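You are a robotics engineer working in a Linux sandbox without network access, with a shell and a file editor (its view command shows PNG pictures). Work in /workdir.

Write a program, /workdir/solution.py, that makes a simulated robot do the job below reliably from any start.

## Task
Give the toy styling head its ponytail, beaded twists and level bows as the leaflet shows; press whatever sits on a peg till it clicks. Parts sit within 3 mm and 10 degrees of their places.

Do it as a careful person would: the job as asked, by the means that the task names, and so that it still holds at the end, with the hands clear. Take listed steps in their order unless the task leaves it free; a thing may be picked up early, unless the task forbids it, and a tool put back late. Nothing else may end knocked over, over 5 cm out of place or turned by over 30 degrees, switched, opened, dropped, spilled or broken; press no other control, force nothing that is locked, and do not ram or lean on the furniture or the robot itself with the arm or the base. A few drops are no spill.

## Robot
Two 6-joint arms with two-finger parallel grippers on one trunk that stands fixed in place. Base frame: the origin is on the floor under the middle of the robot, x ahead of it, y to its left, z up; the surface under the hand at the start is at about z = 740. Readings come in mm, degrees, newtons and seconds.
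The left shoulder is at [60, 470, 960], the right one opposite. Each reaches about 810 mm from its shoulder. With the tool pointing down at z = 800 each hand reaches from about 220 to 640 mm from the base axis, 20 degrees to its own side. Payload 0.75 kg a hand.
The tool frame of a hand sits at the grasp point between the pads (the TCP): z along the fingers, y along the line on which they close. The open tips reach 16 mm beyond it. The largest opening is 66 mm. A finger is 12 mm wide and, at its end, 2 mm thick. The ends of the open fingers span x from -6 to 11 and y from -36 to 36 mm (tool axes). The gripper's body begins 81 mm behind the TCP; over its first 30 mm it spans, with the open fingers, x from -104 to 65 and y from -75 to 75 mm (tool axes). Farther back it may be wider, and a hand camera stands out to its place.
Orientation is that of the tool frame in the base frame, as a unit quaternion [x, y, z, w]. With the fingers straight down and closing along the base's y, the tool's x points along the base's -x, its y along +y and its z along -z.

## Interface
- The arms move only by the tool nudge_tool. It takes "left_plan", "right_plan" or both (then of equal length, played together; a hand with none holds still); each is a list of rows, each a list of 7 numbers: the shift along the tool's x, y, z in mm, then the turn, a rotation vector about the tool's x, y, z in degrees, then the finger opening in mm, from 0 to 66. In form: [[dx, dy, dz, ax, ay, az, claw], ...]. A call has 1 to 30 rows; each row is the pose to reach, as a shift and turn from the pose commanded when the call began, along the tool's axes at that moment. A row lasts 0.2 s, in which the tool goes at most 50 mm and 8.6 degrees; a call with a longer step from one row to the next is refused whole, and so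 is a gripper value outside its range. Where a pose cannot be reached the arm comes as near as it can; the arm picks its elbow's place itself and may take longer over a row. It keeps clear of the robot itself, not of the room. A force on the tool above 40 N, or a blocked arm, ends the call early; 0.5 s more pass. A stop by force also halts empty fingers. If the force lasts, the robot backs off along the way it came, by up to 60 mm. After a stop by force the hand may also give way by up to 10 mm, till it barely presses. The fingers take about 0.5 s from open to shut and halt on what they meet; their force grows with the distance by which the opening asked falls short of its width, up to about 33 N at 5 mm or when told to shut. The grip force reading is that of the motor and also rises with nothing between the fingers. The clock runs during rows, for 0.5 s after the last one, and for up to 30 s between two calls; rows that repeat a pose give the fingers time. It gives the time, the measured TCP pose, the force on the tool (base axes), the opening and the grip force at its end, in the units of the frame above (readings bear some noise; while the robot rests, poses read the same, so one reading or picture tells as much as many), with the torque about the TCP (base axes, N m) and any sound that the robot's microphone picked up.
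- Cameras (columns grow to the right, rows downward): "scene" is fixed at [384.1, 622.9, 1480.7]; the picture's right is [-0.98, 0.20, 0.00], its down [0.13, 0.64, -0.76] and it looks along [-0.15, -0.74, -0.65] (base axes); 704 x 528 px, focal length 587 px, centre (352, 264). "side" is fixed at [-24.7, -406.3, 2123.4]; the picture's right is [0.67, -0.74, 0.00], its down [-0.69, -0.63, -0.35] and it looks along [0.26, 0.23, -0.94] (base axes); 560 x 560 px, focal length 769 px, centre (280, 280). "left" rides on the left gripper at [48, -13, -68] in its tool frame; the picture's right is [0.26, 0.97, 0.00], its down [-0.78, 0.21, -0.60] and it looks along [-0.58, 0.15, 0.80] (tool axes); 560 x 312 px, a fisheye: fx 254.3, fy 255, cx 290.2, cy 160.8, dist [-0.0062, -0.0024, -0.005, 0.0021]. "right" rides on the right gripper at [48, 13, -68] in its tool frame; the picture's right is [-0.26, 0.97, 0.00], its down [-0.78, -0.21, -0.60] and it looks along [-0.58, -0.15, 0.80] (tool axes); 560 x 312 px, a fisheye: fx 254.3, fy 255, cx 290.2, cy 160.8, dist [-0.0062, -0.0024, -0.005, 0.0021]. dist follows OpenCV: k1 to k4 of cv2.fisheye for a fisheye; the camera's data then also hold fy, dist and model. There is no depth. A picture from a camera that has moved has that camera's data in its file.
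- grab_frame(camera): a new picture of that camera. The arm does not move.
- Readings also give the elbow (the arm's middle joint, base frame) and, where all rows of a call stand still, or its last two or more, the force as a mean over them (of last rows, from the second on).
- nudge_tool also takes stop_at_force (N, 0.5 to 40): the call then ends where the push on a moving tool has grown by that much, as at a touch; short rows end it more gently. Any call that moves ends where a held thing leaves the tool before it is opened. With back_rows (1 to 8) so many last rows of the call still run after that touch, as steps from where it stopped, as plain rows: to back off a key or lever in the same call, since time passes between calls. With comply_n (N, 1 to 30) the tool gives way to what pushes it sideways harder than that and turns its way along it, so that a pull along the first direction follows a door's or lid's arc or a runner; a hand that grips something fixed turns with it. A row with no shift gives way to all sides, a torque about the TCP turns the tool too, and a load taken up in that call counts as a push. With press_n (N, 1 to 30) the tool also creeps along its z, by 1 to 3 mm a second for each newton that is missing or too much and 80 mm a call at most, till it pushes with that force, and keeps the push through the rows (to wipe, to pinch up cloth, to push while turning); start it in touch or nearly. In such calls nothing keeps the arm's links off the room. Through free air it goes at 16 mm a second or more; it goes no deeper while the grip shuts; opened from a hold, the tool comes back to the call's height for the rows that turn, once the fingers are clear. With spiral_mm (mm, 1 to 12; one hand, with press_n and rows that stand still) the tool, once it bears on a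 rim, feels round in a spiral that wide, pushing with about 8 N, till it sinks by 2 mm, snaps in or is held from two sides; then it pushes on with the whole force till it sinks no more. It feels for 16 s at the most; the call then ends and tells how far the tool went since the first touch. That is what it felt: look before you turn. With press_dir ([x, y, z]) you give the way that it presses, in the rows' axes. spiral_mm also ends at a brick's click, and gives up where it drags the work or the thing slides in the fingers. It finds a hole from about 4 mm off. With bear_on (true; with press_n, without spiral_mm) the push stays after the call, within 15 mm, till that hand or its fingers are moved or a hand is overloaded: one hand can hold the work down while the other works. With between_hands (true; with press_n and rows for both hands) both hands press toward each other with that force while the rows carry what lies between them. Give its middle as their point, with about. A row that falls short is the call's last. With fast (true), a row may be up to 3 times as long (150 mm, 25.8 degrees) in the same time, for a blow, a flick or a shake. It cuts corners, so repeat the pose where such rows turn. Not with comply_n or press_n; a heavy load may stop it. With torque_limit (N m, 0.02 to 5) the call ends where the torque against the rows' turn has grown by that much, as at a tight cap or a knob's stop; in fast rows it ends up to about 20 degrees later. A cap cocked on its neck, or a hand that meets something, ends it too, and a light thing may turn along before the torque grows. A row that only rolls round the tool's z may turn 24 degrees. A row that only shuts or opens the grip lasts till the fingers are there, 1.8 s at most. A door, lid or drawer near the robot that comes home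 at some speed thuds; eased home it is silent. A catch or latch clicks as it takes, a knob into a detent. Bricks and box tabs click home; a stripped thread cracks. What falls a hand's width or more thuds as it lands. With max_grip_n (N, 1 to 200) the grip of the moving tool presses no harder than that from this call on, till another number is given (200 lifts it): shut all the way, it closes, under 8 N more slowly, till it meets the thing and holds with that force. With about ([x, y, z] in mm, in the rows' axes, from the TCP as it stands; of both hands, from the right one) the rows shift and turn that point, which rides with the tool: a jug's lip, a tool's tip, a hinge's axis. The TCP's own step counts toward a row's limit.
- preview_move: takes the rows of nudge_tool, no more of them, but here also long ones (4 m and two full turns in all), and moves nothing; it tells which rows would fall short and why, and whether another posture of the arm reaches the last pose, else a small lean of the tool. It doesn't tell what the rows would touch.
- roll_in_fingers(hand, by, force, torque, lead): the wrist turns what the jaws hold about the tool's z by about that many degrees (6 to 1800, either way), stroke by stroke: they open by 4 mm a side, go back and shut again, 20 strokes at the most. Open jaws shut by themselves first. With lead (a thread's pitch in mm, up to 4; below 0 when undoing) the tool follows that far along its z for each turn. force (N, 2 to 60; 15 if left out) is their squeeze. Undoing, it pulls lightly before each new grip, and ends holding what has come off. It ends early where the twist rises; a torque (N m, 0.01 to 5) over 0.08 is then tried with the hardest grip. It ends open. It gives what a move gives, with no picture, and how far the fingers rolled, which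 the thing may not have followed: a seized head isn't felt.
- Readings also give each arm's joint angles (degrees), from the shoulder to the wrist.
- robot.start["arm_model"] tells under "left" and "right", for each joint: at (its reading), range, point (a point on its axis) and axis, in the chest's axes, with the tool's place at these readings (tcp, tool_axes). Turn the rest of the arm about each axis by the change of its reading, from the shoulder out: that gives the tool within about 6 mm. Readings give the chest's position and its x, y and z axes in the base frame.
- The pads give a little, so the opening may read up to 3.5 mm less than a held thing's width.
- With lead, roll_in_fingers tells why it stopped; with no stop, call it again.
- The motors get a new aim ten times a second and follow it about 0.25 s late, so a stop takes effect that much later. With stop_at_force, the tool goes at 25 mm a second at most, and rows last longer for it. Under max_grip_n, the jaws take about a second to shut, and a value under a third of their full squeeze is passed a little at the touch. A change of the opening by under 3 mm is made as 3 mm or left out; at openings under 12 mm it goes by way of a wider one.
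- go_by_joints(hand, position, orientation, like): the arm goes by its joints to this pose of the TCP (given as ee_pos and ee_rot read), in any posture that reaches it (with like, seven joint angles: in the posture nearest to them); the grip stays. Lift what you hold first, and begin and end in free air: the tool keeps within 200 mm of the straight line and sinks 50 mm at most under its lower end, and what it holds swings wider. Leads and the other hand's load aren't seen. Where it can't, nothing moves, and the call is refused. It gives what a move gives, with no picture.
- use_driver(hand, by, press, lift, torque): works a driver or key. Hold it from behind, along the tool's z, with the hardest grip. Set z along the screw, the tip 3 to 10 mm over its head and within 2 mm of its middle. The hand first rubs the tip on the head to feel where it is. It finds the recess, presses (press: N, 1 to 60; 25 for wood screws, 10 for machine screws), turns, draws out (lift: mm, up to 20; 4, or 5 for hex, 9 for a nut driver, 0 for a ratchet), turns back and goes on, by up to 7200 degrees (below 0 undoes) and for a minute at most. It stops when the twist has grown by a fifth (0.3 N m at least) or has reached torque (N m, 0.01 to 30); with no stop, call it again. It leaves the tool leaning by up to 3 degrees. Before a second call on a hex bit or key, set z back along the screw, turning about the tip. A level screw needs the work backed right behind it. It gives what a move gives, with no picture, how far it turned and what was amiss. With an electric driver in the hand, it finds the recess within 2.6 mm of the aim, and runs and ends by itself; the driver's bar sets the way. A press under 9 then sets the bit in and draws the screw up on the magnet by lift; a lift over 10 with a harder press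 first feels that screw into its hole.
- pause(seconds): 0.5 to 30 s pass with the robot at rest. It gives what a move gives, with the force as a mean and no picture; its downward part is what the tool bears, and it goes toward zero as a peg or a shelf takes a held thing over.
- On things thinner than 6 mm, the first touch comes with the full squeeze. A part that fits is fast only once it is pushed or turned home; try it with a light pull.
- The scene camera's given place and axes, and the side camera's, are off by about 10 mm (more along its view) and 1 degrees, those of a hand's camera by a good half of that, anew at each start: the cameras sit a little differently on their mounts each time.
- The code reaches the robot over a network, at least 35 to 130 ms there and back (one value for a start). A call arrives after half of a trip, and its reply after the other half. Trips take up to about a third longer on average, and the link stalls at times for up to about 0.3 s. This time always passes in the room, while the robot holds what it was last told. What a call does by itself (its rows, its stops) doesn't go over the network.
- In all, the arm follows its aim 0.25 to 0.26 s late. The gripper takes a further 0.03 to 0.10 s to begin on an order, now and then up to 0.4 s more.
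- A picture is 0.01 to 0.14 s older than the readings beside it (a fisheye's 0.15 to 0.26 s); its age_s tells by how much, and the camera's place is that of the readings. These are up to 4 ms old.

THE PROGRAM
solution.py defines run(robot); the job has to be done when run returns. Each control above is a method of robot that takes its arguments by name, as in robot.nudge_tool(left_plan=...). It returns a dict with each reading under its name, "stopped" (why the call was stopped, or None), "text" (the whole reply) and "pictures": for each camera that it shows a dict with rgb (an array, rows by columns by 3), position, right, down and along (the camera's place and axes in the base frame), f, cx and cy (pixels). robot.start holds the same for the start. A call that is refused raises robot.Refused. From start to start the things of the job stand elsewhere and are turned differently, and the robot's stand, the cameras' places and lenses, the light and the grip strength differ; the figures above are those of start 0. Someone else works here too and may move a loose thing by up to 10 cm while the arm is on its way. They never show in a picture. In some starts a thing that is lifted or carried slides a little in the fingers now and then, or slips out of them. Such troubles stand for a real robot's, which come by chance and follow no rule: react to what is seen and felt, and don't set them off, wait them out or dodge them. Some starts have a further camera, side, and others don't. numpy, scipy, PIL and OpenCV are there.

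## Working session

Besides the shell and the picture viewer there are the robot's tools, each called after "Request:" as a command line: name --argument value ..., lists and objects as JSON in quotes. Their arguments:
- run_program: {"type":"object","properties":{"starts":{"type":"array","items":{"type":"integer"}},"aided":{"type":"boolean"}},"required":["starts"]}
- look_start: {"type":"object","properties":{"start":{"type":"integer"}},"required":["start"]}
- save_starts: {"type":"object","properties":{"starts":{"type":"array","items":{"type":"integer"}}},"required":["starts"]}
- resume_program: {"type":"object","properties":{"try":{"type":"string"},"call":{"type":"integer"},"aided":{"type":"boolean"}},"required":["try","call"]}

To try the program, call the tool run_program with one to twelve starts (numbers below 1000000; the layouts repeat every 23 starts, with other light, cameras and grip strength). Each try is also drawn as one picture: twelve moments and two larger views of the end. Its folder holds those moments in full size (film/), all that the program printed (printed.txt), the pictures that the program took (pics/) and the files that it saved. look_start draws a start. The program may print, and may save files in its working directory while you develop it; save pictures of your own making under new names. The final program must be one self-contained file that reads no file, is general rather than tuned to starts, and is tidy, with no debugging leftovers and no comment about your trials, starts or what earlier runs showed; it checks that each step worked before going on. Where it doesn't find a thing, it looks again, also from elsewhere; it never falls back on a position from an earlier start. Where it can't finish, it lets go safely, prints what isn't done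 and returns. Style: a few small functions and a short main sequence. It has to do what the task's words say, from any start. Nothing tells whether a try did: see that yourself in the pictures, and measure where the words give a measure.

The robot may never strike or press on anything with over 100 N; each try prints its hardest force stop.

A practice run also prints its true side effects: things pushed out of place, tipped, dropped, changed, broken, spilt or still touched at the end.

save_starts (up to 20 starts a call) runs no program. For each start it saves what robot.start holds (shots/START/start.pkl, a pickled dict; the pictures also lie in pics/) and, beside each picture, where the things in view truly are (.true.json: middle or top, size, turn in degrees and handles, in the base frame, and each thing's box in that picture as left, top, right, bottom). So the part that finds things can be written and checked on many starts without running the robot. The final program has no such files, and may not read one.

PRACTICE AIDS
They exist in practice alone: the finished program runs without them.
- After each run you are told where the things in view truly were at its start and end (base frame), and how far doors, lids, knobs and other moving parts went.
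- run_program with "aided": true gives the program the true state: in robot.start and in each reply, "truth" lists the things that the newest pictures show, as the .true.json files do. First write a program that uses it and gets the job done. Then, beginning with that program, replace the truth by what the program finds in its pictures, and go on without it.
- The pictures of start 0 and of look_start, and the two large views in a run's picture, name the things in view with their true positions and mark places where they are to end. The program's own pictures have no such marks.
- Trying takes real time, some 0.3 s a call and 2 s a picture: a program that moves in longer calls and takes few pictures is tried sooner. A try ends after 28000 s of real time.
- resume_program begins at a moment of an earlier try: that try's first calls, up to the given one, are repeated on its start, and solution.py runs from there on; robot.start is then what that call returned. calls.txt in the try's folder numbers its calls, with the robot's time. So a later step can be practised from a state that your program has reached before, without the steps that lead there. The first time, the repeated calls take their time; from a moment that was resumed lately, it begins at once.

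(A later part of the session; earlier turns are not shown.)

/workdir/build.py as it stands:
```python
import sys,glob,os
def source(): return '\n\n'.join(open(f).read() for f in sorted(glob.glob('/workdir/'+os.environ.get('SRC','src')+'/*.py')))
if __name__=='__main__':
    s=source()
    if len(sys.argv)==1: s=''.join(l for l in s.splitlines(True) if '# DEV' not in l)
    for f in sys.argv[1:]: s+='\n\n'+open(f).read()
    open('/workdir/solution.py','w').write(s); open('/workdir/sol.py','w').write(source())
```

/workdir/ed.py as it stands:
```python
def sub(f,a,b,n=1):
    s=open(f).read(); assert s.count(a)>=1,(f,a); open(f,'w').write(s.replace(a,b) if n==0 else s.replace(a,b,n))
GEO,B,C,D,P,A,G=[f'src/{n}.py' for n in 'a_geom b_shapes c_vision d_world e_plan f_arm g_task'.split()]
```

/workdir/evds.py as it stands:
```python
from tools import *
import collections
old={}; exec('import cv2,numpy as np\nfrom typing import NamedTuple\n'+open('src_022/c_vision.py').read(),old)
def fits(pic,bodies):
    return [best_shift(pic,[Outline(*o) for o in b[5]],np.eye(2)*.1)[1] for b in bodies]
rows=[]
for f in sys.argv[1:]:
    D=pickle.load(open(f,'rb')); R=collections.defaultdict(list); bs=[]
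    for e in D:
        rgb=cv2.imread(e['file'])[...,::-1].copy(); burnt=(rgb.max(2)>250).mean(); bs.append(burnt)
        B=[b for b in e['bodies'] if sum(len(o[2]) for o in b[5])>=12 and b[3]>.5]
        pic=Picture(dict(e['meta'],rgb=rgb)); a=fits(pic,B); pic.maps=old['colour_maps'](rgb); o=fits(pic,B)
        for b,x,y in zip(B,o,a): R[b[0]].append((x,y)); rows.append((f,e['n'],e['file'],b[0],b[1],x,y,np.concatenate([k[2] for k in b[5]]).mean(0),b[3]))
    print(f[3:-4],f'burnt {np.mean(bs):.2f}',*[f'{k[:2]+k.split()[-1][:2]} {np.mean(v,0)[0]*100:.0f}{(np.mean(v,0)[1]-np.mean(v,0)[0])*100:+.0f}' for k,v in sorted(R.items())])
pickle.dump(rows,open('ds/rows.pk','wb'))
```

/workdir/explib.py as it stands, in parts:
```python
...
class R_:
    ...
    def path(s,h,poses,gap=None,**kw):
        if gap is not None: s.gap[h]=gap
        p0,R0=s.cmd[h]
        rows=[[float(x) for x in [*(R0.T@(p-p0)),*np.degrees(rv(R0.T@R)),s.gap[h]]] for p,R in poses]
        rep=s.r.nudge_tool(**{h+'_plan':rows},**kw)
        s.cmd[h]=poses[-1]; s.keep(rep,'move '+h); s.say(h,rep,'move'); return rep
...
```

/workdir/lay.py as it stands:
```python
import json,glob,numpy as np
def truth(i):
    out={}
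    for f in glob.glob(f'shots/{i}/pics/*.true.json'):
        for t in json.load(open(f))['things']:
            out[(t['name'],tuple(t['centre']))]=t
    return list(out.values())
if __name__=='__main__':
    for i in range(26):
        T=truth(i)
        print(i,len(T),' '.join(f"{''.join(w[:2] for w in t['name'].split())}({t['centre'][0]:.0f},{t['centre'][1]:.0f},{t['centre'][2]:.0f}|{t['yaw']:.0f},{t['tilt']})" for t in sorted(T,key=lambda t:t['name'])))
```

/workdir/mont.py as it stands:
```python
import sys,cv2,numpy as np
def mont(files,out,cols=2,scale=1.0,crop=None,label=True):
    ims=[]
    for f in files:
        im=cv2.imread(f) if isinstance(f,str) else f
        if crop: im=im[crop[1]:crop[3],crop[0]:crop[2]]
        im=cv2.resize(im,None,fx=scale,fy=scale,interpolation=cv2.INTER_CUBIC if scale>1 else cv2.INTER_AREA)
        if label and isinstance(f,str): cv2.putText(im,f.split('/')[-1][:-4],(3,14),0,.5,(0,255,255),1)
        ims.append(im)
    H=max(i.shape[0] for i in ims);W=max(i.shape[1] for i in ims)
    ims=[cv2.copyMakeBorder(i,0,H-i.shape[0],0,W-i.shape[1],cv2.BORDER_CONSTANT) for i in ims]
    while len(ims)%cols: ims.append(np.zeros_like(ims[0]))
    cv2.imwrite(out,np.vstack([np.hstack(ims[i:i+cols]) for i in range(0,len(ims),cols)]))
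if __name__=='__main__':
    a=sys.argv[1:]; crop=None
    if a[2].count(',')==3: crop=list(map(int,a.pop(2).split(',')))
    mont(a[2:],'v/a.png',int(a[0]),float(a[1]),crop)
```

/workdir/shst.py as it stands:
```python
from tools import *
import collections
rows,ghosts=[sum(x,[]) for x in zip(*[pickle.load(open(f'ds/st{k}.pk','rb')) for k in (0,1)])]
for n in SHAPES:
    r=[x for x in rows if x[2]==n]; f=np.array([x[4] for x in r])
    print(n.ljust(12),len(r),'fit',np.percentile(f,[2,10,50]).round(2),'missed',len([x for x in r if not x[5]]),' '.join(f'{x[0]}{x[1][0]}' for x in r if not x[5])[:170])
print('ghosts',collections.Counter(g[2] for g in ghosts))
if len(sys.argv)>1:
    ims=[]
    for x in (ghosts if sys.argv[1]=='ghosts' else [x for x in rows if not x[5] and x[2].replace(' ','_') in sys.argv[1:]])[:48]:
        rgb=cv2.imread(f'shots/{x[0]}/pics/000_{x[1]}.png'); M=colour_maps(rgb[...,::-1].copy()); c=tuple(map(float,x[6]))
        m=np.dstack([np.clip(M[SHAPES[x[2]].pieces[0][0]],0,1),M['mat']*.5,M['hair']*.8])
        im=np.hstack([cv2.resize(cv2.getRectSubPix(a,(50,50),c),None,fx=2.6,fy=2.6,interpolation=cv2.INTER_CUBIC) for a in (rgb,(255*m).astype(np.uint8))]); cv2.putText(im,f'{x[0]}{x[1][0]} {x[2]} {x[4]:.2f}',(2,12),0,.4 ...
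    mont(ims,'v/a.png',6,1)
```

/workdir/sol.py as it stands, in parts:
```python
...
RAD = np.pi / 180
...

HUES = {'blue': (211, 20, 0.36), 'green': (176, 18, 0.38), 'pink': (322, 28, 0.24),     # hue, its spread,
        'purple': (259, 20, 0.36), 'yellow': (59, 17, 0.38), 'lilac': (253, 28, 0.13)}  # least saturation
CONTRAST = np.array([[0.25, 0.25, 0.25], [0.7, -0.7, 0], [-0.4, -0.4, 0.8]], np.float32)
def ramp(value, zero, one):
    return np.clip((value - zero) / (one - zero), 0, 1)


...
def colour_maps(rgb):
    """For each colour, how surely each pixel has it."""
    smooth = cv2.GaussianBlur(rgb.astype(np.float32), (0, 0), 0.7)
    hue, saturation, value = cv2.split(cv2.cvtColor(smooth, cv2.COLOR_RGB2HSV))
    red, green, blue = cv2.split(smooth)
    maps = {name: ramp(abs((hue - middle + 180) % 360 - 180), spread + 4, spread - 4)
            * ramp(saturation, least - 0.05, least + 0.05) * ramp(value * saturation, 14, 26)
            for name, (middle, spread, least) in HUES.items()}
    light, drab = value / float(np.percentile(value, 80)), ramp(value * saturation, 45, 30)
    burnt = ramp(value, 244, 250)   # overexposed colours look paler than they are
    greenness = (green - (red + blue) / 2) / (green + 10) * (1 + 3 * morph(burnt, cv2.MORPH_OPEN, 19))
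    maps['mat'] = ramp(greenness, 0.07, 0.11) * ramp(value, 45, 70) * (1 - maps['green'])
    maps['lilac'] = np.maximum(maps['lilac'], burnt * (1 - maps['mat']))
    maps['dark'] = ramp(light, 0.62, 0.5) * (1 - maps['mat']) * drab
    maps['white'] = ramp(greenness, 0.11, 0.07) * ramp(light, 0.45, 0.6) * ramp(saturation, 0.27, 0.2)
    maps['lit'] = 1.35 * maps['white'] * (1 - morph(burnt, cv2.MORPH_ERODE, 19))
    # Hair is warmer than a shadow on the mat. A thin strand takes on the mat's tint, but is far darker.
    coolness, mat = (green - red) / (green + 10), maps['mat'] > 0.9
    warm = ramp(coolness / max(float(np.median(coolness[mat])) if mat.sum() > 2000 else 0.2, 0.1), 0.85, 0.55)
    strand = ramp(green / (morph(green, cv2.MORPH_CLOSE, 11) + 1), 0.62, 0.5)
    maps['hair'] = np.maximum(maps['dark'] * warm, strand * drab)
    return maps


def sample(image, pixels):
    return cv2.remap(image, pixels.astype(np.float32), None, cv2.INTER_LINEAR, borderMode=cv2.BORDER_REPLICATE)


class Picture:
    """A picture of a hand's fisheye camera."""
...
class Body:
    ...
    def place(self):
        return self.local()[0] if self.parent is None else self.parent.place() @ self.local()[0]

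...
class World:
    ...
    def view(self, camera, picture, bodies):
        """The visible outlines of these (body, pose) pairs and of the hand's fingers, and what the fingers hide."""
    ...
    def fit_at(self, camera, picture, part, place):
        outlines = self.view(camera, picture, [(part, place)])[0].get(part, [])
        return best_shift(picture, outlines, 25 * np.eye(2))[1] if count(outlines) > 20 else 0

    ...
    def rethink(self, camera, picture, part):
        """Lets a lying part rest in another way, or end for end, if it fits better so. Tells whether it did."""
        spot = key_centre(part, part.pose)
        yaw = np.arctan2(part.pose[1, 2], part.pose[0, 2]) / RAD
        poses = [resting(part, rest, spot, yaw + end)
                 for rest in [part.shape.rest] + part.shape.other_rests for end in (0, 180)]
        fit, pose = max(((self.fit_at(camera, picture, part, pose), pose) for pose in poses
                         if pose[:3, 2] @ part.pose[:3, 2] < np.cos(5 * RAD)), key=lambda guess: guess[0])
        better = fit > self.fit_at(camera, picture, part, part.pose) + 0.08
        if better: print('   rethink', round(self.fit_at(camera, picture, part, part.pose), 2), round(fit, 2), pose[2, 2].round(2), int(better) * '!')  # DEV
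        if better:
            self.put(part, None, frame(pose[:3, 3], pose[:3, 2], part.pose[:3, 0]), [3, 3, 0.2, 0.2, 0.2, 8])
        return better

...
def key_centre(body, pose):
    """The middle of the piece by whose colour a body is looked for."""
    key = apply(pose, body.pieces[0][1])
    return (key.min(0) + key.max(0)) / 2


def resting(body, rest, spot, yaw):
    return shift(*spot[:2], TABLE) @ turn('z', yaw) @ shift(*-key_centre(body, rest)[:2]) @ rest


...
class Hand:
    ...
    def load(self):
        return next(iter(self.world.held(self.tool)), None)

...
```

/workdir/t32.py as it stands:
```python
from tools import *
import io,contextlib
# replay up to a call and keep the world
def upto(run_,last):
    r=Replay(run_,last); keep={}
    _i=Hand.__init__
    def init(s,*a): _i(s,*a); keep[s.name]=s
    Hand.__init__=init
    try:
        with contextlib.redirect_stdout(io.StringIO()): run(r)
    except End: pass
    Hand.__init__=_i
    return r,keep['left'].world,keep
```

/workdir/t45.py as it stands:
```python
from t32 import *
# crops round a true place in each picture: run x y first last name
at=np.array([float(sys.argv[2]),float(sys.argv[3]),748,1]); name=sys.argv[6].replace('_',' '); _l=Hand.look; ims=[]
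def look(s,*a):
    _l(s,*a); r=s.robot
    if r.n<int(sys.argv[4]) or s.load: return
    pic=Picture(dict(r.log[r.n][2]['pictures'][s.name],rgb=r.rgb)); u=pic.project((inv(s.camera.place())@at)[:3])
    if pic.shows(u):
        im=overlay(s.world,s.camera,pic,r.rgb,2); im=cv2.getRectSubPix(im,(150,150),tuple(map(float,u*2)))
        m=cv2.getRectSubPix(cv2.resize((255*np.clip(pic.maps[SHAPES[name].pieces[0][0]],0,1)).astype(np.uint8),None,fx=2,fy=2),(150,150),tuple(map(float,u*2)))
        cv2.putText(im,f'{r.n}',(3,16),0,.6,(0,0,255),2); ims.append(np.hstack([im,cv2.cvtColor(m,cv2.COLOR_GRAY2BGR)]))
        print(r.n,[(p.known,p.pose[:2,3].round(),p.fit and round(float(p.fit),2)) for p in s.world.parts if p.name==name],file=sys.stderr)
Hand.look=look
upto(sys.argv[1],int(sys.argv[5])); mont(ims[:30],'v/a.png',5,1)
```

View /workdir/v/a.png

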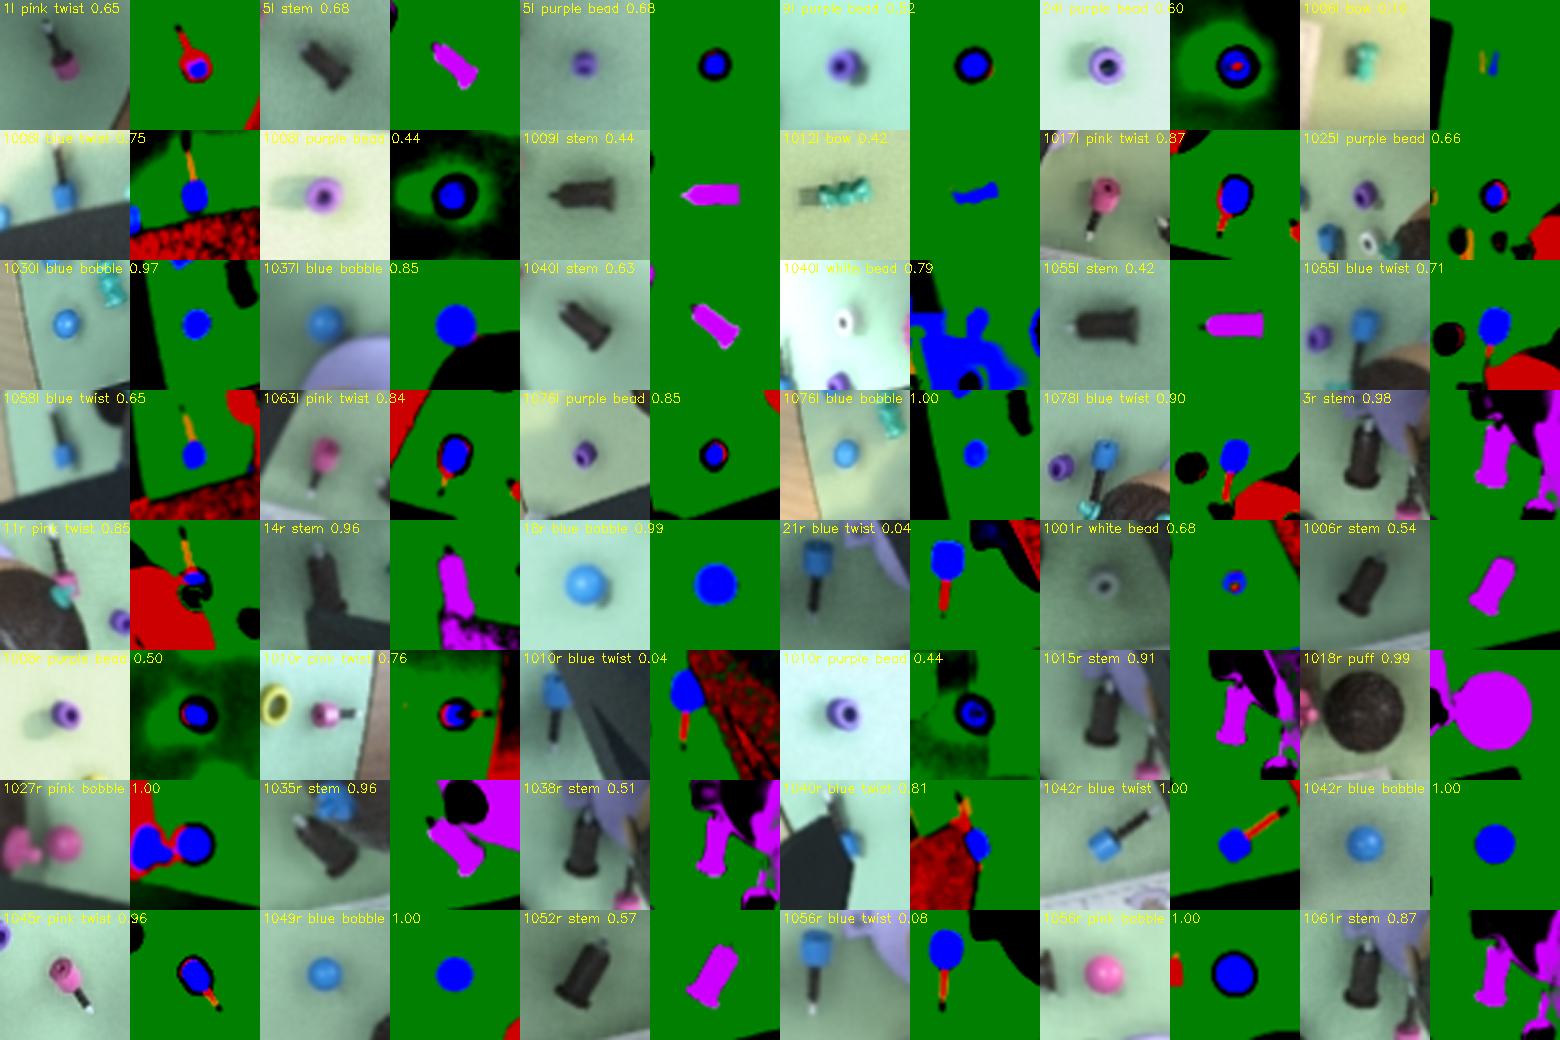

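```bash
cd /workdir && cat > t49.py <<'EOF'
from tools import *
import collections
C=pickle.load(open('ds/col.pk','rb'))
if not os.path.exists('ds/col2.pk'):
    S=pickle.load(open('ds/starts.pk','rb')); out={}
    for (s,name),(w,h,shot) in S.items():
        pic=Picture(shot); O,hid=w.view(h.camera,pic,[(b,b.place()) for b in w.things if b.known]); rgb=cv2.GaussianBlur(shot['rgb'].astype(np.float32),(0,0),.7)
        for b,os_ in O.items():
            if b.in_view>.9 or b is w.head:
                R=collections.defaultdict(list)
                for o in os_: R[o.colour].append(np.hstack([sample(rgb,(o.pixels+k*o.probe*o.normals)[None])[0] for k in (-1,1)]))
                for c,v in R.items(): out.setdefault((b.name,c),[]).append((f'{s}{name[0]}',np.concatenate(v)))
    pickle.dump(out,open('ds/col2.pk','wb'))
C2=pickle.load(open('ds/col2.pk','rb'))
def F(c):
    h,s,v=cv2.cvtColor(np.float32(c).reshape(1,-1,3),cv2.COLOR_RGB2HSV)[0].T; return (h,s,v,*c.T)
def band(mid,spread,least): return lambda h,s,v,r,g,b: ramp(abs((h-mid+180)%360-180),spread+4,spread-4)*ramp(s,least-.05,least+.05)*ramp(v*s,14,26)
def teal(mid,spread,least,t): return lambda h,s,v,r,g,b: band(mid,spread,least)(h,s,v,r,g,b)*ramp((b-r)/(g+1),t-.04,t+.04)
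def ev(label,m,part,col):
    sc=lambda a:(np.maximum(m(*F(a[:,:3]))-m(*F(a[:,3:6])),0).mean(),m(*F(a[:,3:6])).mean())
    a=np.array([sc(x) for _,x in C2[part,col]]); t=f'{label:28} starts {np.percentile(a[:,0],[0,2,10,50]).round(2)} out {np.percentile(a[:,1],[50,98]).round(2)}'
    for key in [(part,col,True),(part,col,False),('head',col,True)]:
        a=np.array([sc(R[key]) for R in C.values() if key in R])
        if len(a): t+=f' | {a[:,0].min():.2f} {a[:,0].mean():.2f} out {a[:,1].max():.2f}'
    print(t)
if __name__=='__main__':
    for p in [(176,18,.38),(172,22,.38),(169,25,.38),(169,25,.41)]: ev(str(p),band(*p),'bow','green')
    for p in [(167,27,.38,.26),(167,27,.38,.23),(167,27,.38,.2),(167,27,.36,.23),(167,27,.40,.2),(165,29,.38,.17)]: ev(str(p),teal(*p),'bow','green')
    for p in [(259,20,.36),(259,20,.31),(259,20,.27),(259,24,.27),(259,24,.23)]: ev(str(p),band(*p),'purple bead','purple')
    for p in [(211,20,.36),(211,20,.33),(209,22,.36)]: ev(str(p),band(*p),'blue twist','blue')
    for p in [(322,28,.24),(326,32,.24),(326,32,.2)]: ev(str(p),band(*p),'pink twist','pink')
    for p in [(59,17,.38),(59,17,.42),(57,19,.42)]: ev(str(p),band(*p),'ring','yellow')
    for p in [(253,28,.13),(260,35,.13),(260,35,.1),(265,40,.1)]: ev(str(p),band(*p),'head','lilac')
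EOF
python3 t49.py
```

```text
(176, 18, 0.38)              starts [0.01 0.61 0.79 0.91] out [0.01 0.19] | 0.82 0.90 out 0.01 | 0.87 0.94 out 0.02 | 0.74 0.92 out 0.07
(172, 22, 0.38)              starts [0.08 0.7  0.8  0.91] out [0.02 0.19] | 0.87 0.91 out 0.03 | 0.89 0.95 out 0.02 | 0.84 0.93 out 0.07
(169, 25, 0.38)              starts [0.15 0.7  0.81 0.91] out [0.02 0.19] | 0.87 0.90 out 0.04 | 0.89 0.95 out 0.02 | 0.86 0.93 out 0.07
(169, 25, 0.41)              starts [0.06 0.62 0.73 0.86] out [0.  0.1] | 0.82 0.88 out 0.03 | 0.88 0.94 out 0.02 | 0.83 0.91 out 0.06
(167, 27, 0.38, 0.26)        starts [0.01 0.66 0.81 0.92] out [0.   0.15] | 0.87 0.91 out 0.01 | 0.89 0.95 out 0.02 | 0.80 0.93 out 0.07
(167, 27, 0.38, 0.23)        starts [0.03 0.7  0.81 0.92] out [0.01 0.18] | 0.87 0.91 out 0.02 | 0.89 0.95 out 0.02 | 0.83 0.93 out 0.07
(167, 27, 0.38, 0.2)         starts [0.07 0.7  0.81 0.91] out [0.01 0.19] | 0.87 0.91 out 0.03 | 0.89 0.95 out 0.02 | 0.85 0.93 out 0.07
(167, 27, 0.36, 0.23)        starts [0.04 0.72 0.84 0.93] out [0.02 0.25] | 0.89 0.92 out 0.02 | 0.90 0.96 out 0.02 | 0.84 0.93 out 0.08
(167, 27, 0.4, 0.2)          starts [0.05 0.66 0.76 0.88] out [0.   0.12] | 0.84 0.89 out 0.02 | 0.89 0.94 out 0.02 | 0.83 0.92 out 0.06
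(165, 29, 0.38, 0.17)        starts [0.13 0.7  0.81 0.91] out [0.02 0.19] | 0.87 0.91 out 0.03 | 0.89 0.95 out 0.02 | 0.86 0.93 out 0.07
(259, 20, 0.36)              starts [0.25 0.59 0.81 1.  ] out [0. 0.] | 0.89 0.94 out 0.00 | 0.93 0.98 out 0.00
(259, 20, 0.31)              starts [0.36 0.69 0.91 1.  ] out [0. 0.] | 0.93 0.97 out 0.00 | 0.94 0.99 out 0.00
(259, 20, 0.27)              starts [0.41 0.75 0.93 1.  ] out [0. 0.] | 0.93 0.97 out 0.00 | 0.95 0.99 out 0.00
(259, 24, 0.27)              starts [0.76 0.87 1.   1.  ] out [0. 0.] | 0.94 0.98 out 0.00 | 0.95 0.99 out 0.00
(259, 24, 0.23)              starts [0.77 0.91 1.   1.  ] out [0. 0.] | 0.95 0.99 out 0.00 | 0.95 0.99 out 0.00
(211, 20, 0.36)              starts [0.   0.52 0.9  0.98] out [0.02 0.16] | 0.83 0.96 out 0.02 | 0.84 0.90 out 0.03 | 0.81 0.91 out 0.19
(211, 20, 0.33)              starts [0.   0.52 0.88 0.96] out [0.03 0.17] | 0.83 0.96 out 0.02 | 0.86 0.91 out 0.06 | 0.77 0.89 out 0.23
(209, 22, 0.36)              starts [0.   0.52 0.89 0.98] out [0.02 0.17] | 0.83 0.96 out 0.02 | 0.84 0.91 out 0.03 | 0.81 0.91 out 0.19
(322, 28, 0.24)              starts [0.24 0.74 0.92 1.  ] out [0.   0.01] | 0.82 0.92 out 0.04 | 0.80 0.91 out 0.08 | 0.82 0.90 out 0.18
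(326, 32, 0.24)              starts [0.24 0.74 0.93 1.  ] out [0.   0.01] | 0.82 0.93 out 0.04 | 0.80 0.91 out 0.08 | 0.82 0.89 out 0.18
(326, 32, 0.2)               starts [0.34 0.79 0.96 1.  ] out [0.   0.02] | 0.84 0.93 out 0.04 | 0.81 0.92 out 0.08 | 0.80 0.89 out 0.20
(59, 17, 0.38)               starts [0.55 0.73 1.   1.  ] out [0. 0.] | 0.94 1.00 out 0.00 | 0.93 0.96 out 0.00
(59, 17, 0.42)               starts [0.19 0.54 0.97 1.  ] out [0. 0.] | 0.86 0.99 out 0.00 | 0.92 0.95 out 0.00
(57, 19, 0.42)               starts [0.19 0.54 0.97 1.  ] out [0. 0.] | 0.86 0.99 out 0.00 | 0.93 0.95 out 0.00
(253, 28, 0.13)              starts [0.15 0.25 0.58 0.94] out [0.   0.11] | 0.63 0.83 out 0.01 | 0.63 0.83 out 0.01
(260, 35, 0.13)              starts [0.15 0.27 0.59 0.94] out [0.   0.11] | 0.67 0.84 out 0.01 | 0.67 0.84 out 0.01
(260, 35, 0.1)               starts [0.22 0.35 0.63 0.94] out [0.   0.11] | 0.70 0.86 out 0.01 | 0.70 0.86 out 0.01
(265, 40, 0.1)               starts [0.22 0.35 0.68 0.94] out [0.   0.11] | 0.70 0.86 out 0.01 | 0.70 0.86 out 0.01
```

```bash
cd /workdir && python3 - <<'EOF'
from ed import *
sub(C,"""HUES = {'blue': (211, 20, 0.36), 'green': (176, 18, 0.38), 'pink': (322, 28, 0.24),     # hue, its spread,
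        'purple': (259, 20, 0.36), 'yellow': (59, 17, 0.38), 'lilac': (253, 28, 0.13)}  # least saturation""",
"""HUES = {'blue': (211, 20, 0.36), 'green': (166, 28, 0.37), 'pink': (325, 31, 0.23),     # hue, its spread,
        'purple': (260, 24, 0.30), 'yellow': (59, 17, 0.38), 'lilac': (260, 35, 0.11)}  # least saturation""")
sub(C,"""    light, drab =""","""    maps['green'] *= ramp((blue - red) / (green + 1), 0.17, 0.25)   # a bow is bluer than a shadow on the mat
    light, drab =""")
sub(D,'''        """Lets a lying part rest in another way, or end for end, if it fits better so. Tells whether it did."""
        spot = key_centre(part, part.pose)
        yaw = np.arctan2(part.pose[1, 2], part.pose[0, 2]) / RAD
        poses = [resting(part, rest, spot, yaw + end)
                 for rest in [part.shape.rest] + part.shape.other_rests for end in (0, 180)]
        fit, pose = max(((self.fit_at(camera, picture, part, pose), pose) for pose in poses
                         if pose[:3, 2] @ part.pose[:3, 2] < np.cos(5 * RAD)), key=lambda guess: guess[0])
        better = fit > self.fit_at(camera, picture, part, part.pose) + 0.08
''','''        """Lets a lying part rest in another way, or end for end, if it fits clearly better so. Tells whether it did."""
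        spot = key_centre(part, part.pose)
        yaw = np.arctan2(part.pose[1, 2], part.pose[0, 2]) / RAD
        poses = [(resting(part, rest, spot, yaw + end), margin)
                 for rest in [part.shape.rest] + part.shape.other_rests for end, margin in ((0, 0.08), (180, 0.3))]
        fit, pose = max(((self.fit_at(camera, picture, part, pose) - margin, pose) for pose, margin in poses
                         if pose[:3, 2] @ part.pose[:3, 2] < np.cos(5 * RAD)), key=lambda guess: guess[0])
        better = fit > self.fit_at(camera, picture, part, part.pose)
''')
EOF
(python3 evst.py 0 & python3 evst.py 1; wait); python3 shst.py; sed -i 's/src_022/src_024/' evds.py; python3 build.py dev.py
```

```text
head         212 fit [0.52 0.6  0.76] missed 138 0l 1l 2l 3l 4l 5l 7l 9l 10l 11l 12l 13l 14l 16l 17l 18l 19l 21l 23l 24l 25l 1001l 1002l 1003l 1005l 1006l 1007l 1008l 1010l 1012l 1013l 1014l 1017l 1018l 1019l 1020l 1021
stem         139 fit [0.53 0.67 0.91] missed 12 5l 1009l 1040l 1055l 3r 14r 1006r 1015r 1035r 1038r 1052r 1061r
bow          210 fit [0.72 0.8  0.9 ] missed 1 1006l
scrunchie    133 fit [1. 1. 1.] missed 0 
ring         110 fit [0.91 0.99 1.  ] missed 0 
puff         95 fit [0.89 1.   1.  ] missed 1 1018r
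pink twist   125 fit [0.71 0.79 0.92] missed 8 1l 1017l 1033l 1040l 1063l 11r 1010r 1045r
blue twist   114 fit [0.08 0.71 0.89] missed 11 1008l 1055l 1058l 1078l 21r 1010r 1040r 1042r 1056r 1067r 1079r
white bead   204 fit [0.76 0.85 0.97] missed 2 1040l 1001r
purple bead  238 fit [0.77 0.9  0.99] missed 0 
pink bobble  110 fit [0.89 0.97 1.  ] missed 2 1027r 1056r
blue bobble  127 fit [0.85 0.95 1.  ] missed 7 1030l 1037l 1076l 18r 1042r 1049r 1062r
ghosts Counter({'blue bobble': 10, 'pink bobble': 7, 'stem': 6, 'white bead': 4, 'blue twist': 3})
```

Request:
run_program --starts '[168402,1006,1008,1012,1025,1010,1020,1071]' --aided false

```text
start 168402: the program ran to its end; ended at 797 s after 486 calls; force stops 0; side effects: none; picture: runs/030_start168402/film.png
truly, at the start (base frame, mm): pink toy scrunchie middle [333.0, -322.0, 747.0], turned 170.0 degrees; yellow ponytail ring middle [416.0, 5.0, 746.0], turned 72.0 degrees; white hair bead middle [325.0, -256.0, 748.0], turned 148.0 degrees; purple hair bead middle [349.0, -18.0, 748.0], turned -24.0 degrees; white hair bead middle [554.0, -227.0, 748.0], turned -134.0 degrees; purple hair bead middle [329.0, -414.0, 748.0], turned 77.0 degrees; ponytail stem middle [275.0, 52.0, 751.0], turned -158.0 degrees; curly hair puff middle [279.0, -177.0, 763.0], turned 55.0 degrees; pink banded hair twist middle [388.0, 101.0, 750.0], turned -139.0 degrees; pink ball bobble middle [279.0, -66.0, 751.0], turned -139.0 degrees; blue banded hair twist middle [443.0, -364.0, 750.0], turned -170.0 degrees; blue ball bobble middle [501.0, -458.0, 751.0], turned -107.0 degrees; green toy bow middle [502.0, -45.0, 748.0], turned -175.0 degrees; green toy bow middle [490.0, -290.0, 748.0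], turned 153.0 degrees
truly, at the end (base frame, mm): pink toy scrunchie middle [428.0, -150.0, 916.0], turned -85.0 degrees; yellow ponytail ring middle [429.0, -151.0, 930.0], turned 12.0 degrees; white hair bead middle [439.0, -214.0, 899.0], turned -120.0 degrees; purple hair bead middle [441.0, -77.0, 909.0], turned 131.0 degrees; white hair bead middle [439.0, -88.0, 899.0], turned -152.0 degrees; purple hair bead middle [441.0, -225.0, 909.0], turned 122.0 degrees; ponytail stem middle [428.0, -151.0, 928.0], turned 60.0 degrees; curly hair puff middle [428.0, -151.0, 968.0], turned 100.0 degrees; pink banded hair twist middle [440.0, -85.0, 903.0], turned 170.0 degrees; pink ball bobble middle [444.0, -61.0, 924.0], turned -2.0 degrees; blue banded hair twist middle [440.0, -217.0, 903.0], turned -170.0 degrees; blue ball bobble middle [444.0, -241.0, 924.0], turned -3.0 degrees; green toy bow middle [380.0, -184.0, 879.0], turned 128.0 degrees; green toy bow middle [380.0, -118.0, 879.0], turned -128.0 degrees; floral chest drawer middle [398.0, 447.0, 780.0], turned -87.0 degrees; gold drawer knob middle [303.0, 467.0, 749.0], turned -90.0 degrees
calls 486 real 667 cpu 72

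start 1006: the program ran to its end; ended at 924 s after 543 calls; force stops 0; side effects: none; picture: runs/030_start1006/film.png
truly, at the start (base frame, mm): pink toy scrunchie middle [359.0, -239.0, 747.0], turned -165.0 degrees; yellow ponytail ring middle [296.0, 87.0, 746.0], turned 143.0 degrees; white hair bead middle [301.0, 15.0, 748.0], turned -169.0 degrees; purple hair bead middle [312.0, -68.0, 748.0], turned -11.0 degrees; white hair bead middle [254.0, -54.0, 748.0], turned 27.0 degrees; purple hair bead middle [533.0, -103.0, 748.0], turned 93.0 degrees; ponytail stem middle [507.0, -160.0, 751.0], turned -132.0 degrees; curly hair puff middle [456.0, -286.0, 763.0], turned 19.0 degrees; pink banded hair twist middle [502.0, 112.0, 750.0], turned 99.0 degrees; pink ball bobble middle [467.0, 194.0, 751.0], turned -88.0 degrees; blue banded hair twist middle [394.0, -160.0, 750.0], turned -40.0 degrees; blue ball bobble middle [406.0, 70.0, 751.0], turned 120.0 degrees; green toy bow middle [612.0, 82.0, 748.0], turned -2.0 degrees; green toy bow middle [299.0, -179.0, 748.0], turned -68.0 degrees; leaflet middle [666.0, -172.0, 873.0], turned -93.0 degrees
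truly, at the end (base frame, mm): pink toy scrunchie middle [428.0, -51.0, 916.0], turned 15.0 degrees; yellow ponytail ring middle [428.0, -51.0, 930.0], turned -80.0 degrees; white hair bead middle [439.0, -114.0, 899.0], turned 15.0 degrees; purple hair bead middle [441.0, 23.0, 909.0], turned 111.0 degrees; white hair bead middle [439.0, 12.0, 899.0], turned -141.0 degrees; purple hair bead middle [441.0, -125.0, 909.0], turned -52.0 degrees; ponytail stem middle [428.0, -51.0, 928.0], turned 87.0 degrees; curly hair puff middle [428.0, -51.0, 968.0], turned 140.0 degrees; pink banded hair twist middle [440.0, 15.0, 903.0], turned 170.0 degrees; pink ball bobble middle [444.0, 39.0, 924.0], turned 125.0 degrees; blue banded hair twist middle [440.0, -117.0, 903.0], turned -135.0 degrees; blue ball bobble middle [444.0, -141.0, 924.0], turned 97.0 degrees; green toy bow middle [380.0, -84.0, 879.0], turned 128.0 degrees; green toy bow middle [380.0, -18.0, 879.0], turned 52.0 degrees; floral chest drawer middle [398.0, 547.0, 780.0], turned -87.0 degrees; gold drawer knob middle [303.0, 567.0, 749.0], turned -90.0 degrees
calls 543 real 791 cpu 84

start 1008: the program ran to its end; ended at 772 s after 471 calls; force stops 0; side effects: none; picture: runs/030_start1008/film.png
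truly, at the start (base frame, mm): pink toy scrunchie middle [333.0, -322.0, 747.0], turned 170.0 degrees; yellow ponytail ring middle [416.0, 5.0, 746.0], turned 72.0 degrees; white hair bead middle [325.0, -256.0, 748.0], turned 148.0 degrees; purple hair bead middle [349.0, -18.0, 748.0], turned -24.0 degrees; white hair bead middle [554.0, -227.0, 748.0], turned -134.0 degrees; purple hair bead middle [329.0, -414.0, 748.0], turned 77.0 degrees; ponytail stem middle [275.0, 52.0, 751.0], turned -158.0 degrees; curly hair puff middle [279.0, -177.0, 763.0], turned 55.0 degrees; pink banded hair twist middle [388.0, 101.0, 750.0], turned -139.0 degrees; pink ball bobble middle [279.0, -66.0, 751.0], turned -139.0 degrees; blue banded hair twist middle [443.0, -364.0, 750.0], turned -170.0 degrees; blue ball bobble middle [501.0, -458.0, 751.0], turned -107.0 degrees; green toy bow middle [502.0, -45.0, 748.0], turned -175.0 degrees; green toy bow middle [490.0, -290.0, 748.0], turned 153.0 degrees
truly, at the end (base frame, mm): pink toy scrunchie middle [429.0, -151.0, 916.0], turned -81.0 degrees; yellow ponytail ring middle [429.0, -150.0, 930.0], turned 12.0 degrees; white hair bead middle [439.0, -214.0, 899.0], turned -120.0 degrees; purple hair bead middle [441.0, -77.0, 909.0], turned 129.0 degrees; white hair bead middle [439.0, -88.0, 899.0], turned -152.0 degrees; purple hair bead middle [441.0, -225.0, 909.0], turned 144.0 degrees; ponytail stem middle [428.0, -151.0, 928.0], turned 60.0 degrees; curly hair puff middle [428.0, -151.0, 968.0], turned -111.0 degrees; pink banded hair twist middle [440.0, -85.0, 903.0], turned 170.0 degrees; pink ball bobble middle [444.0, -61.0, 924.0], turned -1.0 degrees; blue banded hair twist middle [440.0, -217.0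, 903.0], turned -170.0 degrees; blue ball bobble middle [444.0, -241.0, 924.0], turned -3.0 degrees; green toy bow middle [380.0, -184.0, 879.0], turned 128.0 degrees; green toy bow middle [380.0, -118.0, 879.0], turned -128.0 degrees; floral chest drawer middle [398.0, 447.0, 780.0], turned -87.0 degrees; grooved mirror post middle [503.0, 422.0, 790.0], turned 90.0 degrees
calls 471 real 635 cpu 74

start 1012: the program ran to its end; ended at 238 s after 103 calls; force stops 0; side effects: none; picture: runs/030_start1012/film.png
truly, at the start (base frame, mm): pink toy scrunchie middle [296.0, -195.0, 747.0], turned -14.0 degrees; yellow ponytail ring middle [496.0, 11.0, 746.0], turned 81.0 degrees; white hair bead middle [262.0, -292.0, 748.0], turned 105.0 degrees; purple hair bead middle [262.0, 87.0, 748.0], turned -123.0 degrees; white hair bead middle [310.0, 126.0, 748.0], turned 135.0 degrees; purple hair bead middle [237.0, -44.0, 748.0], turned 88.0 degrees; ponytail stem middle [479.0, -156.0, 751.0], turned -60.0 degrees; curly hair puff middle [384.0, -246.0, 763.0], turned -83.0 degrees; pink banded hair twist middle [365.0, 158.0, 750.0], turned -110.0 degrees; pink ball bobble middle [435.0, 192.0, 751.0], turned 39.0 degrees; blue banded hair twist middle [429.0, -347.0, 750.0], turned -166.0 degrees; blue ball bobble middle [348.0, -4.0, 751.0], turned 139.0 degrees; green toy bow middle [523.0, 153.0, 748.0], turned -62.0 degrees; green toy bow middle [355.0, -359.0, 748.0], turned 78.0 degrees; leaflet middle [635.0, -236.0, 873.0], turned -90.0 degrees
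truly, at the end (base frame, mm): pink toy scrunchie middle [296.0, -195.0, 747.0], turned -14.0 degrees; yellow ponytail ring middle [496.0, 11.0, 746.0], turned 81.0 degrees; white hair bead middle [262.0, -292.0, 748.0], turned 105.0 degrees; purple hair bead middle [262.0, 87.0, 748.0], turned -123.0 degrees; white hair bead middle [310.0, 126.0, 748.0], turned 135.0 degrees; purple hair bead middle [237.0, -44.0, 748.0], turned 88.0 degrees; ponytail stem middle [436.0, -249.0, 751.0], turned 34.0 degrees; curly hair puff middle [384.0, -246.0, 763.0], turned -83.0 degrees; pink banded hair twist middle [365.0, 158.0, 750.0], turned -110.0 degrees; pink ball bobble middle [435.0, 192.0, 751.0], turned 39.0 degrees; blue banded hair twist middle [429.0, -347.0, 750.0], turned -166.0 degrees; blue ball bobble middle [348.0, -4.0, 751.0], turned 139.0 degrees; green toy bow middle [523.0, 153.0, 748.0], turned -62.0 degrees; green toy bow middle [355.0, -359.0, 748.0], turned 78.0 degrees; floral chest drawer middle [348.0, 497.0, 780.0], turned -87.0 degrees; grooved mirror post middle [453.0, 472.0, 790.0], turned 90.0 degrees
Not done: stem, scrunchie, ring, puff, pink twist, blue twist, white bead, white bead, purple bead, purple bead, pink bobble, blue bobble, bow, bow. The stem: it is nowhere to be seen, or out of reach. calls 103 real 156 cpu 30

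start 1025: the program ran to its end; ended at 775 s after 464 calls; force stops 0; side effects: none; picture: runs/030_start1025/film.png
truly, at the start (base frame, mm): pink toy scrunchie middle [401.0, -258.0, 747.0], turned -68.0 degrees; yellow ponytail ring middle [385.0, 160.0, 746.0], turned 78.0 degrees; white hair bead middle [535.0, -264.0, 748.0], turned -170.0 degrees; purple hair bead middle [536.0, 33.0, 748.0], turned -48.0 degrees; white hair bead middle [415.0, 27.0, 748.0], turned 72.0 degrees; purple hair bead middle [493.0, -266.0, 748.0], turned -141.0 degrees; ponytail stem middle [463.0, 197.0, 751.0], turned 124.0 degrees; curly hair puff middle [325.0, -360.0, 763.0], turned 168.0 degrees; pink banded hair twist middle [349.0, -52.0, 750.0], turned 156.0 degrees; pink ball bobble middle [641.0, 187.0, 751.0], turned 133.0 degrees; blue banded hair twist middle [567.0, -322.0, 750.0], turned 0.0 degrees; blue ball bobble middle [512.0, -366.0, 751.0], turned -122.0 degrees; green toy bow middle [327.0, -108.0, 748.0], turned 172.0 degrees; green toy bow middle [380.0, -159.0, 748.0], turned -130.0 degrees
truly, at the end (base frame, mm): pink toy scrunchie middle [478.0, -101.0, 916.0], turned 111.0 degrees; yellow ponytail ring middle [478.0, -101.0, 930.0], turned -57.0 degrees; white hair bead middle [490.0, -164.0, 899.0], turned -5.0 degrees; purple hair bead middle [491.0, -27.0, 909.0], turned 59.0 degrees; white hair bead middle [490.0, -38.0, 899.0], turned -170.0 degrees; purple hair bead middle [491.0, -175.0, 909.0], turned -5.0 degrees; ponytail stem middle [478.0, -101.0, 928.0], turned 60.0 degrees; curly hair puff middle [478.0, -101.0, 968.0], turned -42.0 degrees; pink banded hair twist middle [490.0, -35.0, 903.0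], turned 126.0 degrees; pink ball bobble middle [494.0, -11.0, 924.0], turned -143.0 degrees; blue banded hair twist middle [490.0, -167.0, 903.0], turned -171.0 degrees; blue ball bobble middle [494.0, -191.0, 924.0], turned -105.0 degrees; green toy bow middle [430.0, -68.0, 879.0], turned -128.0 degrees; green toy bow middle [430.0, -134.0, 879.0], turned 128.0 degrees; floral chest drawer middle [448.0, 497.0, 780.0], turned -87.0 degrees; floral chest drawer middle [448.0, 587.0, 780.0], turned -95.0 degrees
calls 464 real 656 cpu 54

start 1010: the program ran to its end; ended at 758 s after 454 calls; force stops 0; side effects: none; picture: runs/030_start1010/film.png
truly, at the start (base frame, mm): pink toy scrunchie middle [368.0, -184.0, 747.0], turned 6.0 degrees; yellow ponytail ring middle [422.0, 256.0, 746.0], turned -23.0 degrees; white hair bead middle [542.0, 5.0, 748.0], turned 154.0 degrees; purple hair bead middle [259.0, 94.0, 748.0], turned 75.0 degrees; white hair bead middle [549.0, 275.0, 748.0], turned 62.0 degrees; purple hair bead middle [464.0, -100.0, 748.0], turned -60.0 degrees; ponytail stem middle [309.0, -35.0, 751.0], turned 1.0 degrees; curly hair puff middle [424.0, 172.0, 763.0], turned -14.0 degrees; pink banded hair twist middle [438.0, 340.0, 750.0], turned 85.0 degrees; pink ball bobble middle [316.0, 22.0, 751.0], turned 113.0 degrees; blue banded hair twist middle [461.0, -61.0, 750.0], turned -101.0 degrees; blue ball bobble middle [316.0, 168.0, 751.0], turned 61.0 degrees; green toy bow middle [518.0, 140.0, 748.0], turned 158.0 degrees; green toy bow middle [355.0, -61.0, 748.0], turned -104.0 degrees
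truly, at the end (base frame, mm): pink toy scrunchie middle [428.0, 49.0, 916.0], turned -131.0 degrees; yellow ponytail ring middle [428.0, 48.0, 930.0], turned 65.0 degrees; white hair bead middle [439.0, -14.0, 899.0], turned 12.0 degrees; purple hair bead middle [441.0, 123.0, 909.0], turned 57.0 degrees; white hair bead middle [439.0, 112.0, 899.0], turned -95.0 degrees; purple hair bead middle [442.0, -25.0, 909.0], turned 118.0 degrees; ponytail stem middle [428.0, 49.0, 928.0], turned -164.0 degrees; curly hair puff middle [428.0, 49.0, 968.0], turned 121.0 degrees; pink banded hair twist middle [440.0, 115.0, 903.0], turned 58.0 degrees; pink ball bobble middle [444.0, 139.0, 924.0], turned 176.0 degrees; blue banded hair twist middle [440.0, -17.0, 903.0], turned -136.0 degrees; blue ball bobble middle [444.0, -41.0, 924.0], turned -38.0 degrees; green toy bow middle [380.0, 82.0, 879.0], turned 52.0 degrees; green toy bow middle [380.0, 16.0, 879.0], turned 129.0 degrees; white round brick middle [288.0, -511.0, 752.0], turned 84.0 degrees; white two-by-two brick middle [357.0, -514.0, 752.0], turned 86.0 degrees
calls 454 real 633 cpu 52

start 1020: the program ran to its end; ended at 775 s after 468 calls; force stops 0; side effects: none; picture: runs/030_start1020/film.png
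truly, at the start (base frame, mm): pink toy scrunchie middle [315.0, -325.0, 747.0], turned -86.0 degrees; yellow ponytail ring middle [361.0, -155.0, 746.0], turned 100.0 degrees; white hair bead middle [541.0, 28.0, 748.0], turned 120.0 degrees; purple hair bead middle [479.0, 253.0, 748.0], turned 85.0 degrees; white hair bead middle [388.0, 131.0, 748.0], turned -54.0 degrees; purple hair bead middle [300.0, -238.0, 748.0], turned 152.0 degrees; ponytail stem middle [362.0, 243.0, 751.0], turned 148.0 degrees; curly hair puff middle [322.0, -23.0, 763.0], turned -102.0 degrees; pink banded hair twist middle [557.0, 184.0, 750.0], turned 94.0 degrees; pink ball bobble middle [410.0, 70.0, 751.0], turned -102.0 degrees; blue banded hair twist middle [498.0, -163.0, 750.0], turned -9.0 degrees; blue ball bobble middle [338.0, -101.0, 751.0], turned 151.0 degrees; green toy bow middle [498.0, 89.0, 748.0], turned -101.0 degrees; green toy bow middle [511.0, -228.0, 748.0], turned 114.0 degrees
truly, at the end (base frame, mm): pink toy scrunchie middle [429.0, -51.0, 916.0], turned 155.0 degrees; yellow ponytail ring middle [429.0, -51.0, 930.0], turned 70.0 degrees; white hair bead middle [439.0, -114.0, 899.0], turned -8.0 degrees; purple hair bead middle [441.0, 24.0, 909.0], turned -61.0 degrees; white hair bead middle [439.0, 12.0, 899.0], turned -49.0 degrees; purple hair bead middle [441.0, -125.0, 909.0], turned -150.0 degrees; ponytail stem middle [428.0, -51.0, 928.0], turned 1.0 degrees; curly hair puff middle [428.0, -51.0, 968.0], turned -41.0 degrees; pink banded hair twist middle [440.0, 15.0, 903.0], turned 170.0 degrees; pink ball bobble middle [444.0, 39.0, 924.0], turned 85.0 degrees; blue banded hair twist middle [440.0, -116.0, 903.0], turned -170.0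 degrees; blue ball bobble middle [444.0, -141.0, 924.0], turned -10.0 degrees; green toy bow middle [380.0, -18.0, 879.0], turned 52.0 degrees; green toy bow middle [380.0, -84.0, 879.0], turned -52.0 degrees; floral chest drawer middle [398.0, 547.0, 780.0], turned -87.0 degrees; grooved mirror post middle [503.0, 522.0, 790.0], turned 90.0 degrees
calls 468 real 649 cpu 50

start 1071: the program ran to its end; ended at 775 s after 480 calls; force stops 0; side effects: none; picture: runs/030_start1071/film.png
truly, at the start (base frame, mm): pink toy scrunchie middle [401.0, -258.0, 747.0], turned -68.0 degrees; yellow ponytail ring middle [385.0, 160.0, 746.0], turned 78.0 degrees; white hair bead middle [535.0, -264.0, 748.0], turned -170.0 degrees; purple hair bead middle [536.0, 33.0, 748.0], turned -48.0 degrees; white hair bead middle [415.0, 27.0, 748.0], turned 72.0 degrees; purple hair bead middle [493.0, -266.0, 748.0], turned -141.0 degrees; ponytail stem middle [463.0, 197.0, 751.0], turned 124.0 degrees; curly hair puff middle [325.0, -360.0, 763.0], turned 168.0 degrees; pink banded hair twist middle [349.0, -52.0, 750.0], turned 156.0 degrees; pink ball bobble middle [641.0, 187.0, 751.0], turned 133.0 degrees; blue banded hair twist middle [567.0, -322.0, 750.0], turned 0.0 degrees; blue ball bobble middle [512.0, -366.0, 751.0], turned -122.0 degrees; green toy bow middle [327.0, -108.0, 748.0], turned 172.0 degrees; green toy bow middle [380.0, -159.0, 748.0], turned -130.0 degrees
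truly, at the end (base frame, mm): pink toy scrunchie middle [479.0, -101.0, 916.0], turned 174.0 degrees; yellow ponytail ring middle [478.0, -101.0, 930.0], turned -41.0 degrees; white hair bead middle [489.0, -164.0, 899.0], turned -6.0 degrees; purple hair bead middle [491.0, -27.0, 909.0], turned 57.0 degrees; white hair bead middle [490.0, -38.0, 899.0], turned -171.0 degrees; purple hair bead middle [491.0, -175.0, 909.0], turned -15.0 degrees; ponytail stem middle [478.0, -101.0, 928.0], turned 60.0 degrees; curly hair puff middle [478.0, -101.0, 968.0], turned 33.0 degrees; pink banded hair twist middle [490.0, -35.0, 903.0], turned 124.0 degrees; pink ball bobble middle [494.0, -11.0, 924.0], turned -143.0 degrees; blue banded hair twist middle [490.0, -167.0, 903.0], turned -171.0 degrees; blue ball bobble middle [494.0, -191.0, 924.0], turned -106.0 degrees; green toy bow middle [430.0, -68.0, 879.0], turned -128.0 degrees; green toy bow middle [430.0, -134.0, 879.0], turned 128.0 degrees; floral chest drawer middle [448.0, 497.0, 780.0], turned -87.0 degrees; gold drawer knob middle [353.0, 517.0, 749.0], turned -90.0 degrees
calls 480 real 640 cpu 52
```

```bash
cd /workdir && rm -rf src_030 && cp -r src src_030 && cat runs/030_start1012/notes.txt | cut -c1-200; grep -H ': \|rethink\|^#\|missing \[.' runs/030_*/notes.txt | grep -v 'missing \[\]' | cut -c10-170; python3 t45.py 30:1012 436 -249 20 103 stem 2>&1 | tail -40
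```

```text
easel [ 163. -132.] missing []
stem right 6.3 tilt -90 relay # 23
stem: the part is no longer where it was
Not done: stem, scrunchie, ring, puff, pink twist, blue twist, white bead, white bead, purple bead, purple bead, pink bobble, blue bobble, bow, bow. The stem: it is nowhere to be seen, or out of reach
start1006/notes.txt:ring: the part is no longer where it was
start1012/notes.txt:stem: the part is no longer where it was
start1012/notes.txt:Not done: stem, scrunchie, ring, puff, pink twist, blue twist, white bead, white bead, purple bead, purple bead, pink bobble, blue bobble, bo
start1071/notes.txt:scrunchie: the part is no longer where it was
21 [(np.True_, array([ 504., -139.]), 0.71)]
23 [(np.True_, array([ 504., -140.]), 0.98)]
28 [(False, array([ 504., -139.]), None)]
31 [(False, array([ 505., -139.]), None)]
33 [(False, array([ 505., -139.]), None)]
40 [(False, array([ 505., -139.]), None)]
42 [(False, array([ 505., -139.]), None)]
44 [(False, array([ 505., -139.]), None)]
46 [(False, array([ 505., -139.]), None)]
48 [(False, array([ 505., -139.]), None)]
51 [(False, array([ 505., -139.]), None)]
53 [(False, array([ 505., -139.]), None)]
55 [(False, array([ 505., -140.]), None)]
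58 [(False, array([ 505., -140.]), None)]
60 [(False, array([ 505., -140.]), None)]
62 [(False, array([ 505., -140.]), None)]
65 [(False, array([ 505., -140.]), None)]
74 [(False, array([ 505., -140.]), None)]
78 [(False, array([ 505., -140.]), None)]
81 [(False, array([ 505., -140.]), None)]
83 [(False, array([ 505., -140.]), None)]
85 [(False, array([ 505., -140.]), None)]
87 [(False, array([ 505., -140.]), None)]
91 [(False, array([ 505., -140.]), None)]
93 [(False, array([ 505., -140.]), None)]
95 [(False, array([ 505., -140.]), None)]
98 [(False, array([ 505., -140.]), None)]
100 [(False, array([ 505., -140.]), None)]
102 [(False, array([ 505., -140.]), None)]
```

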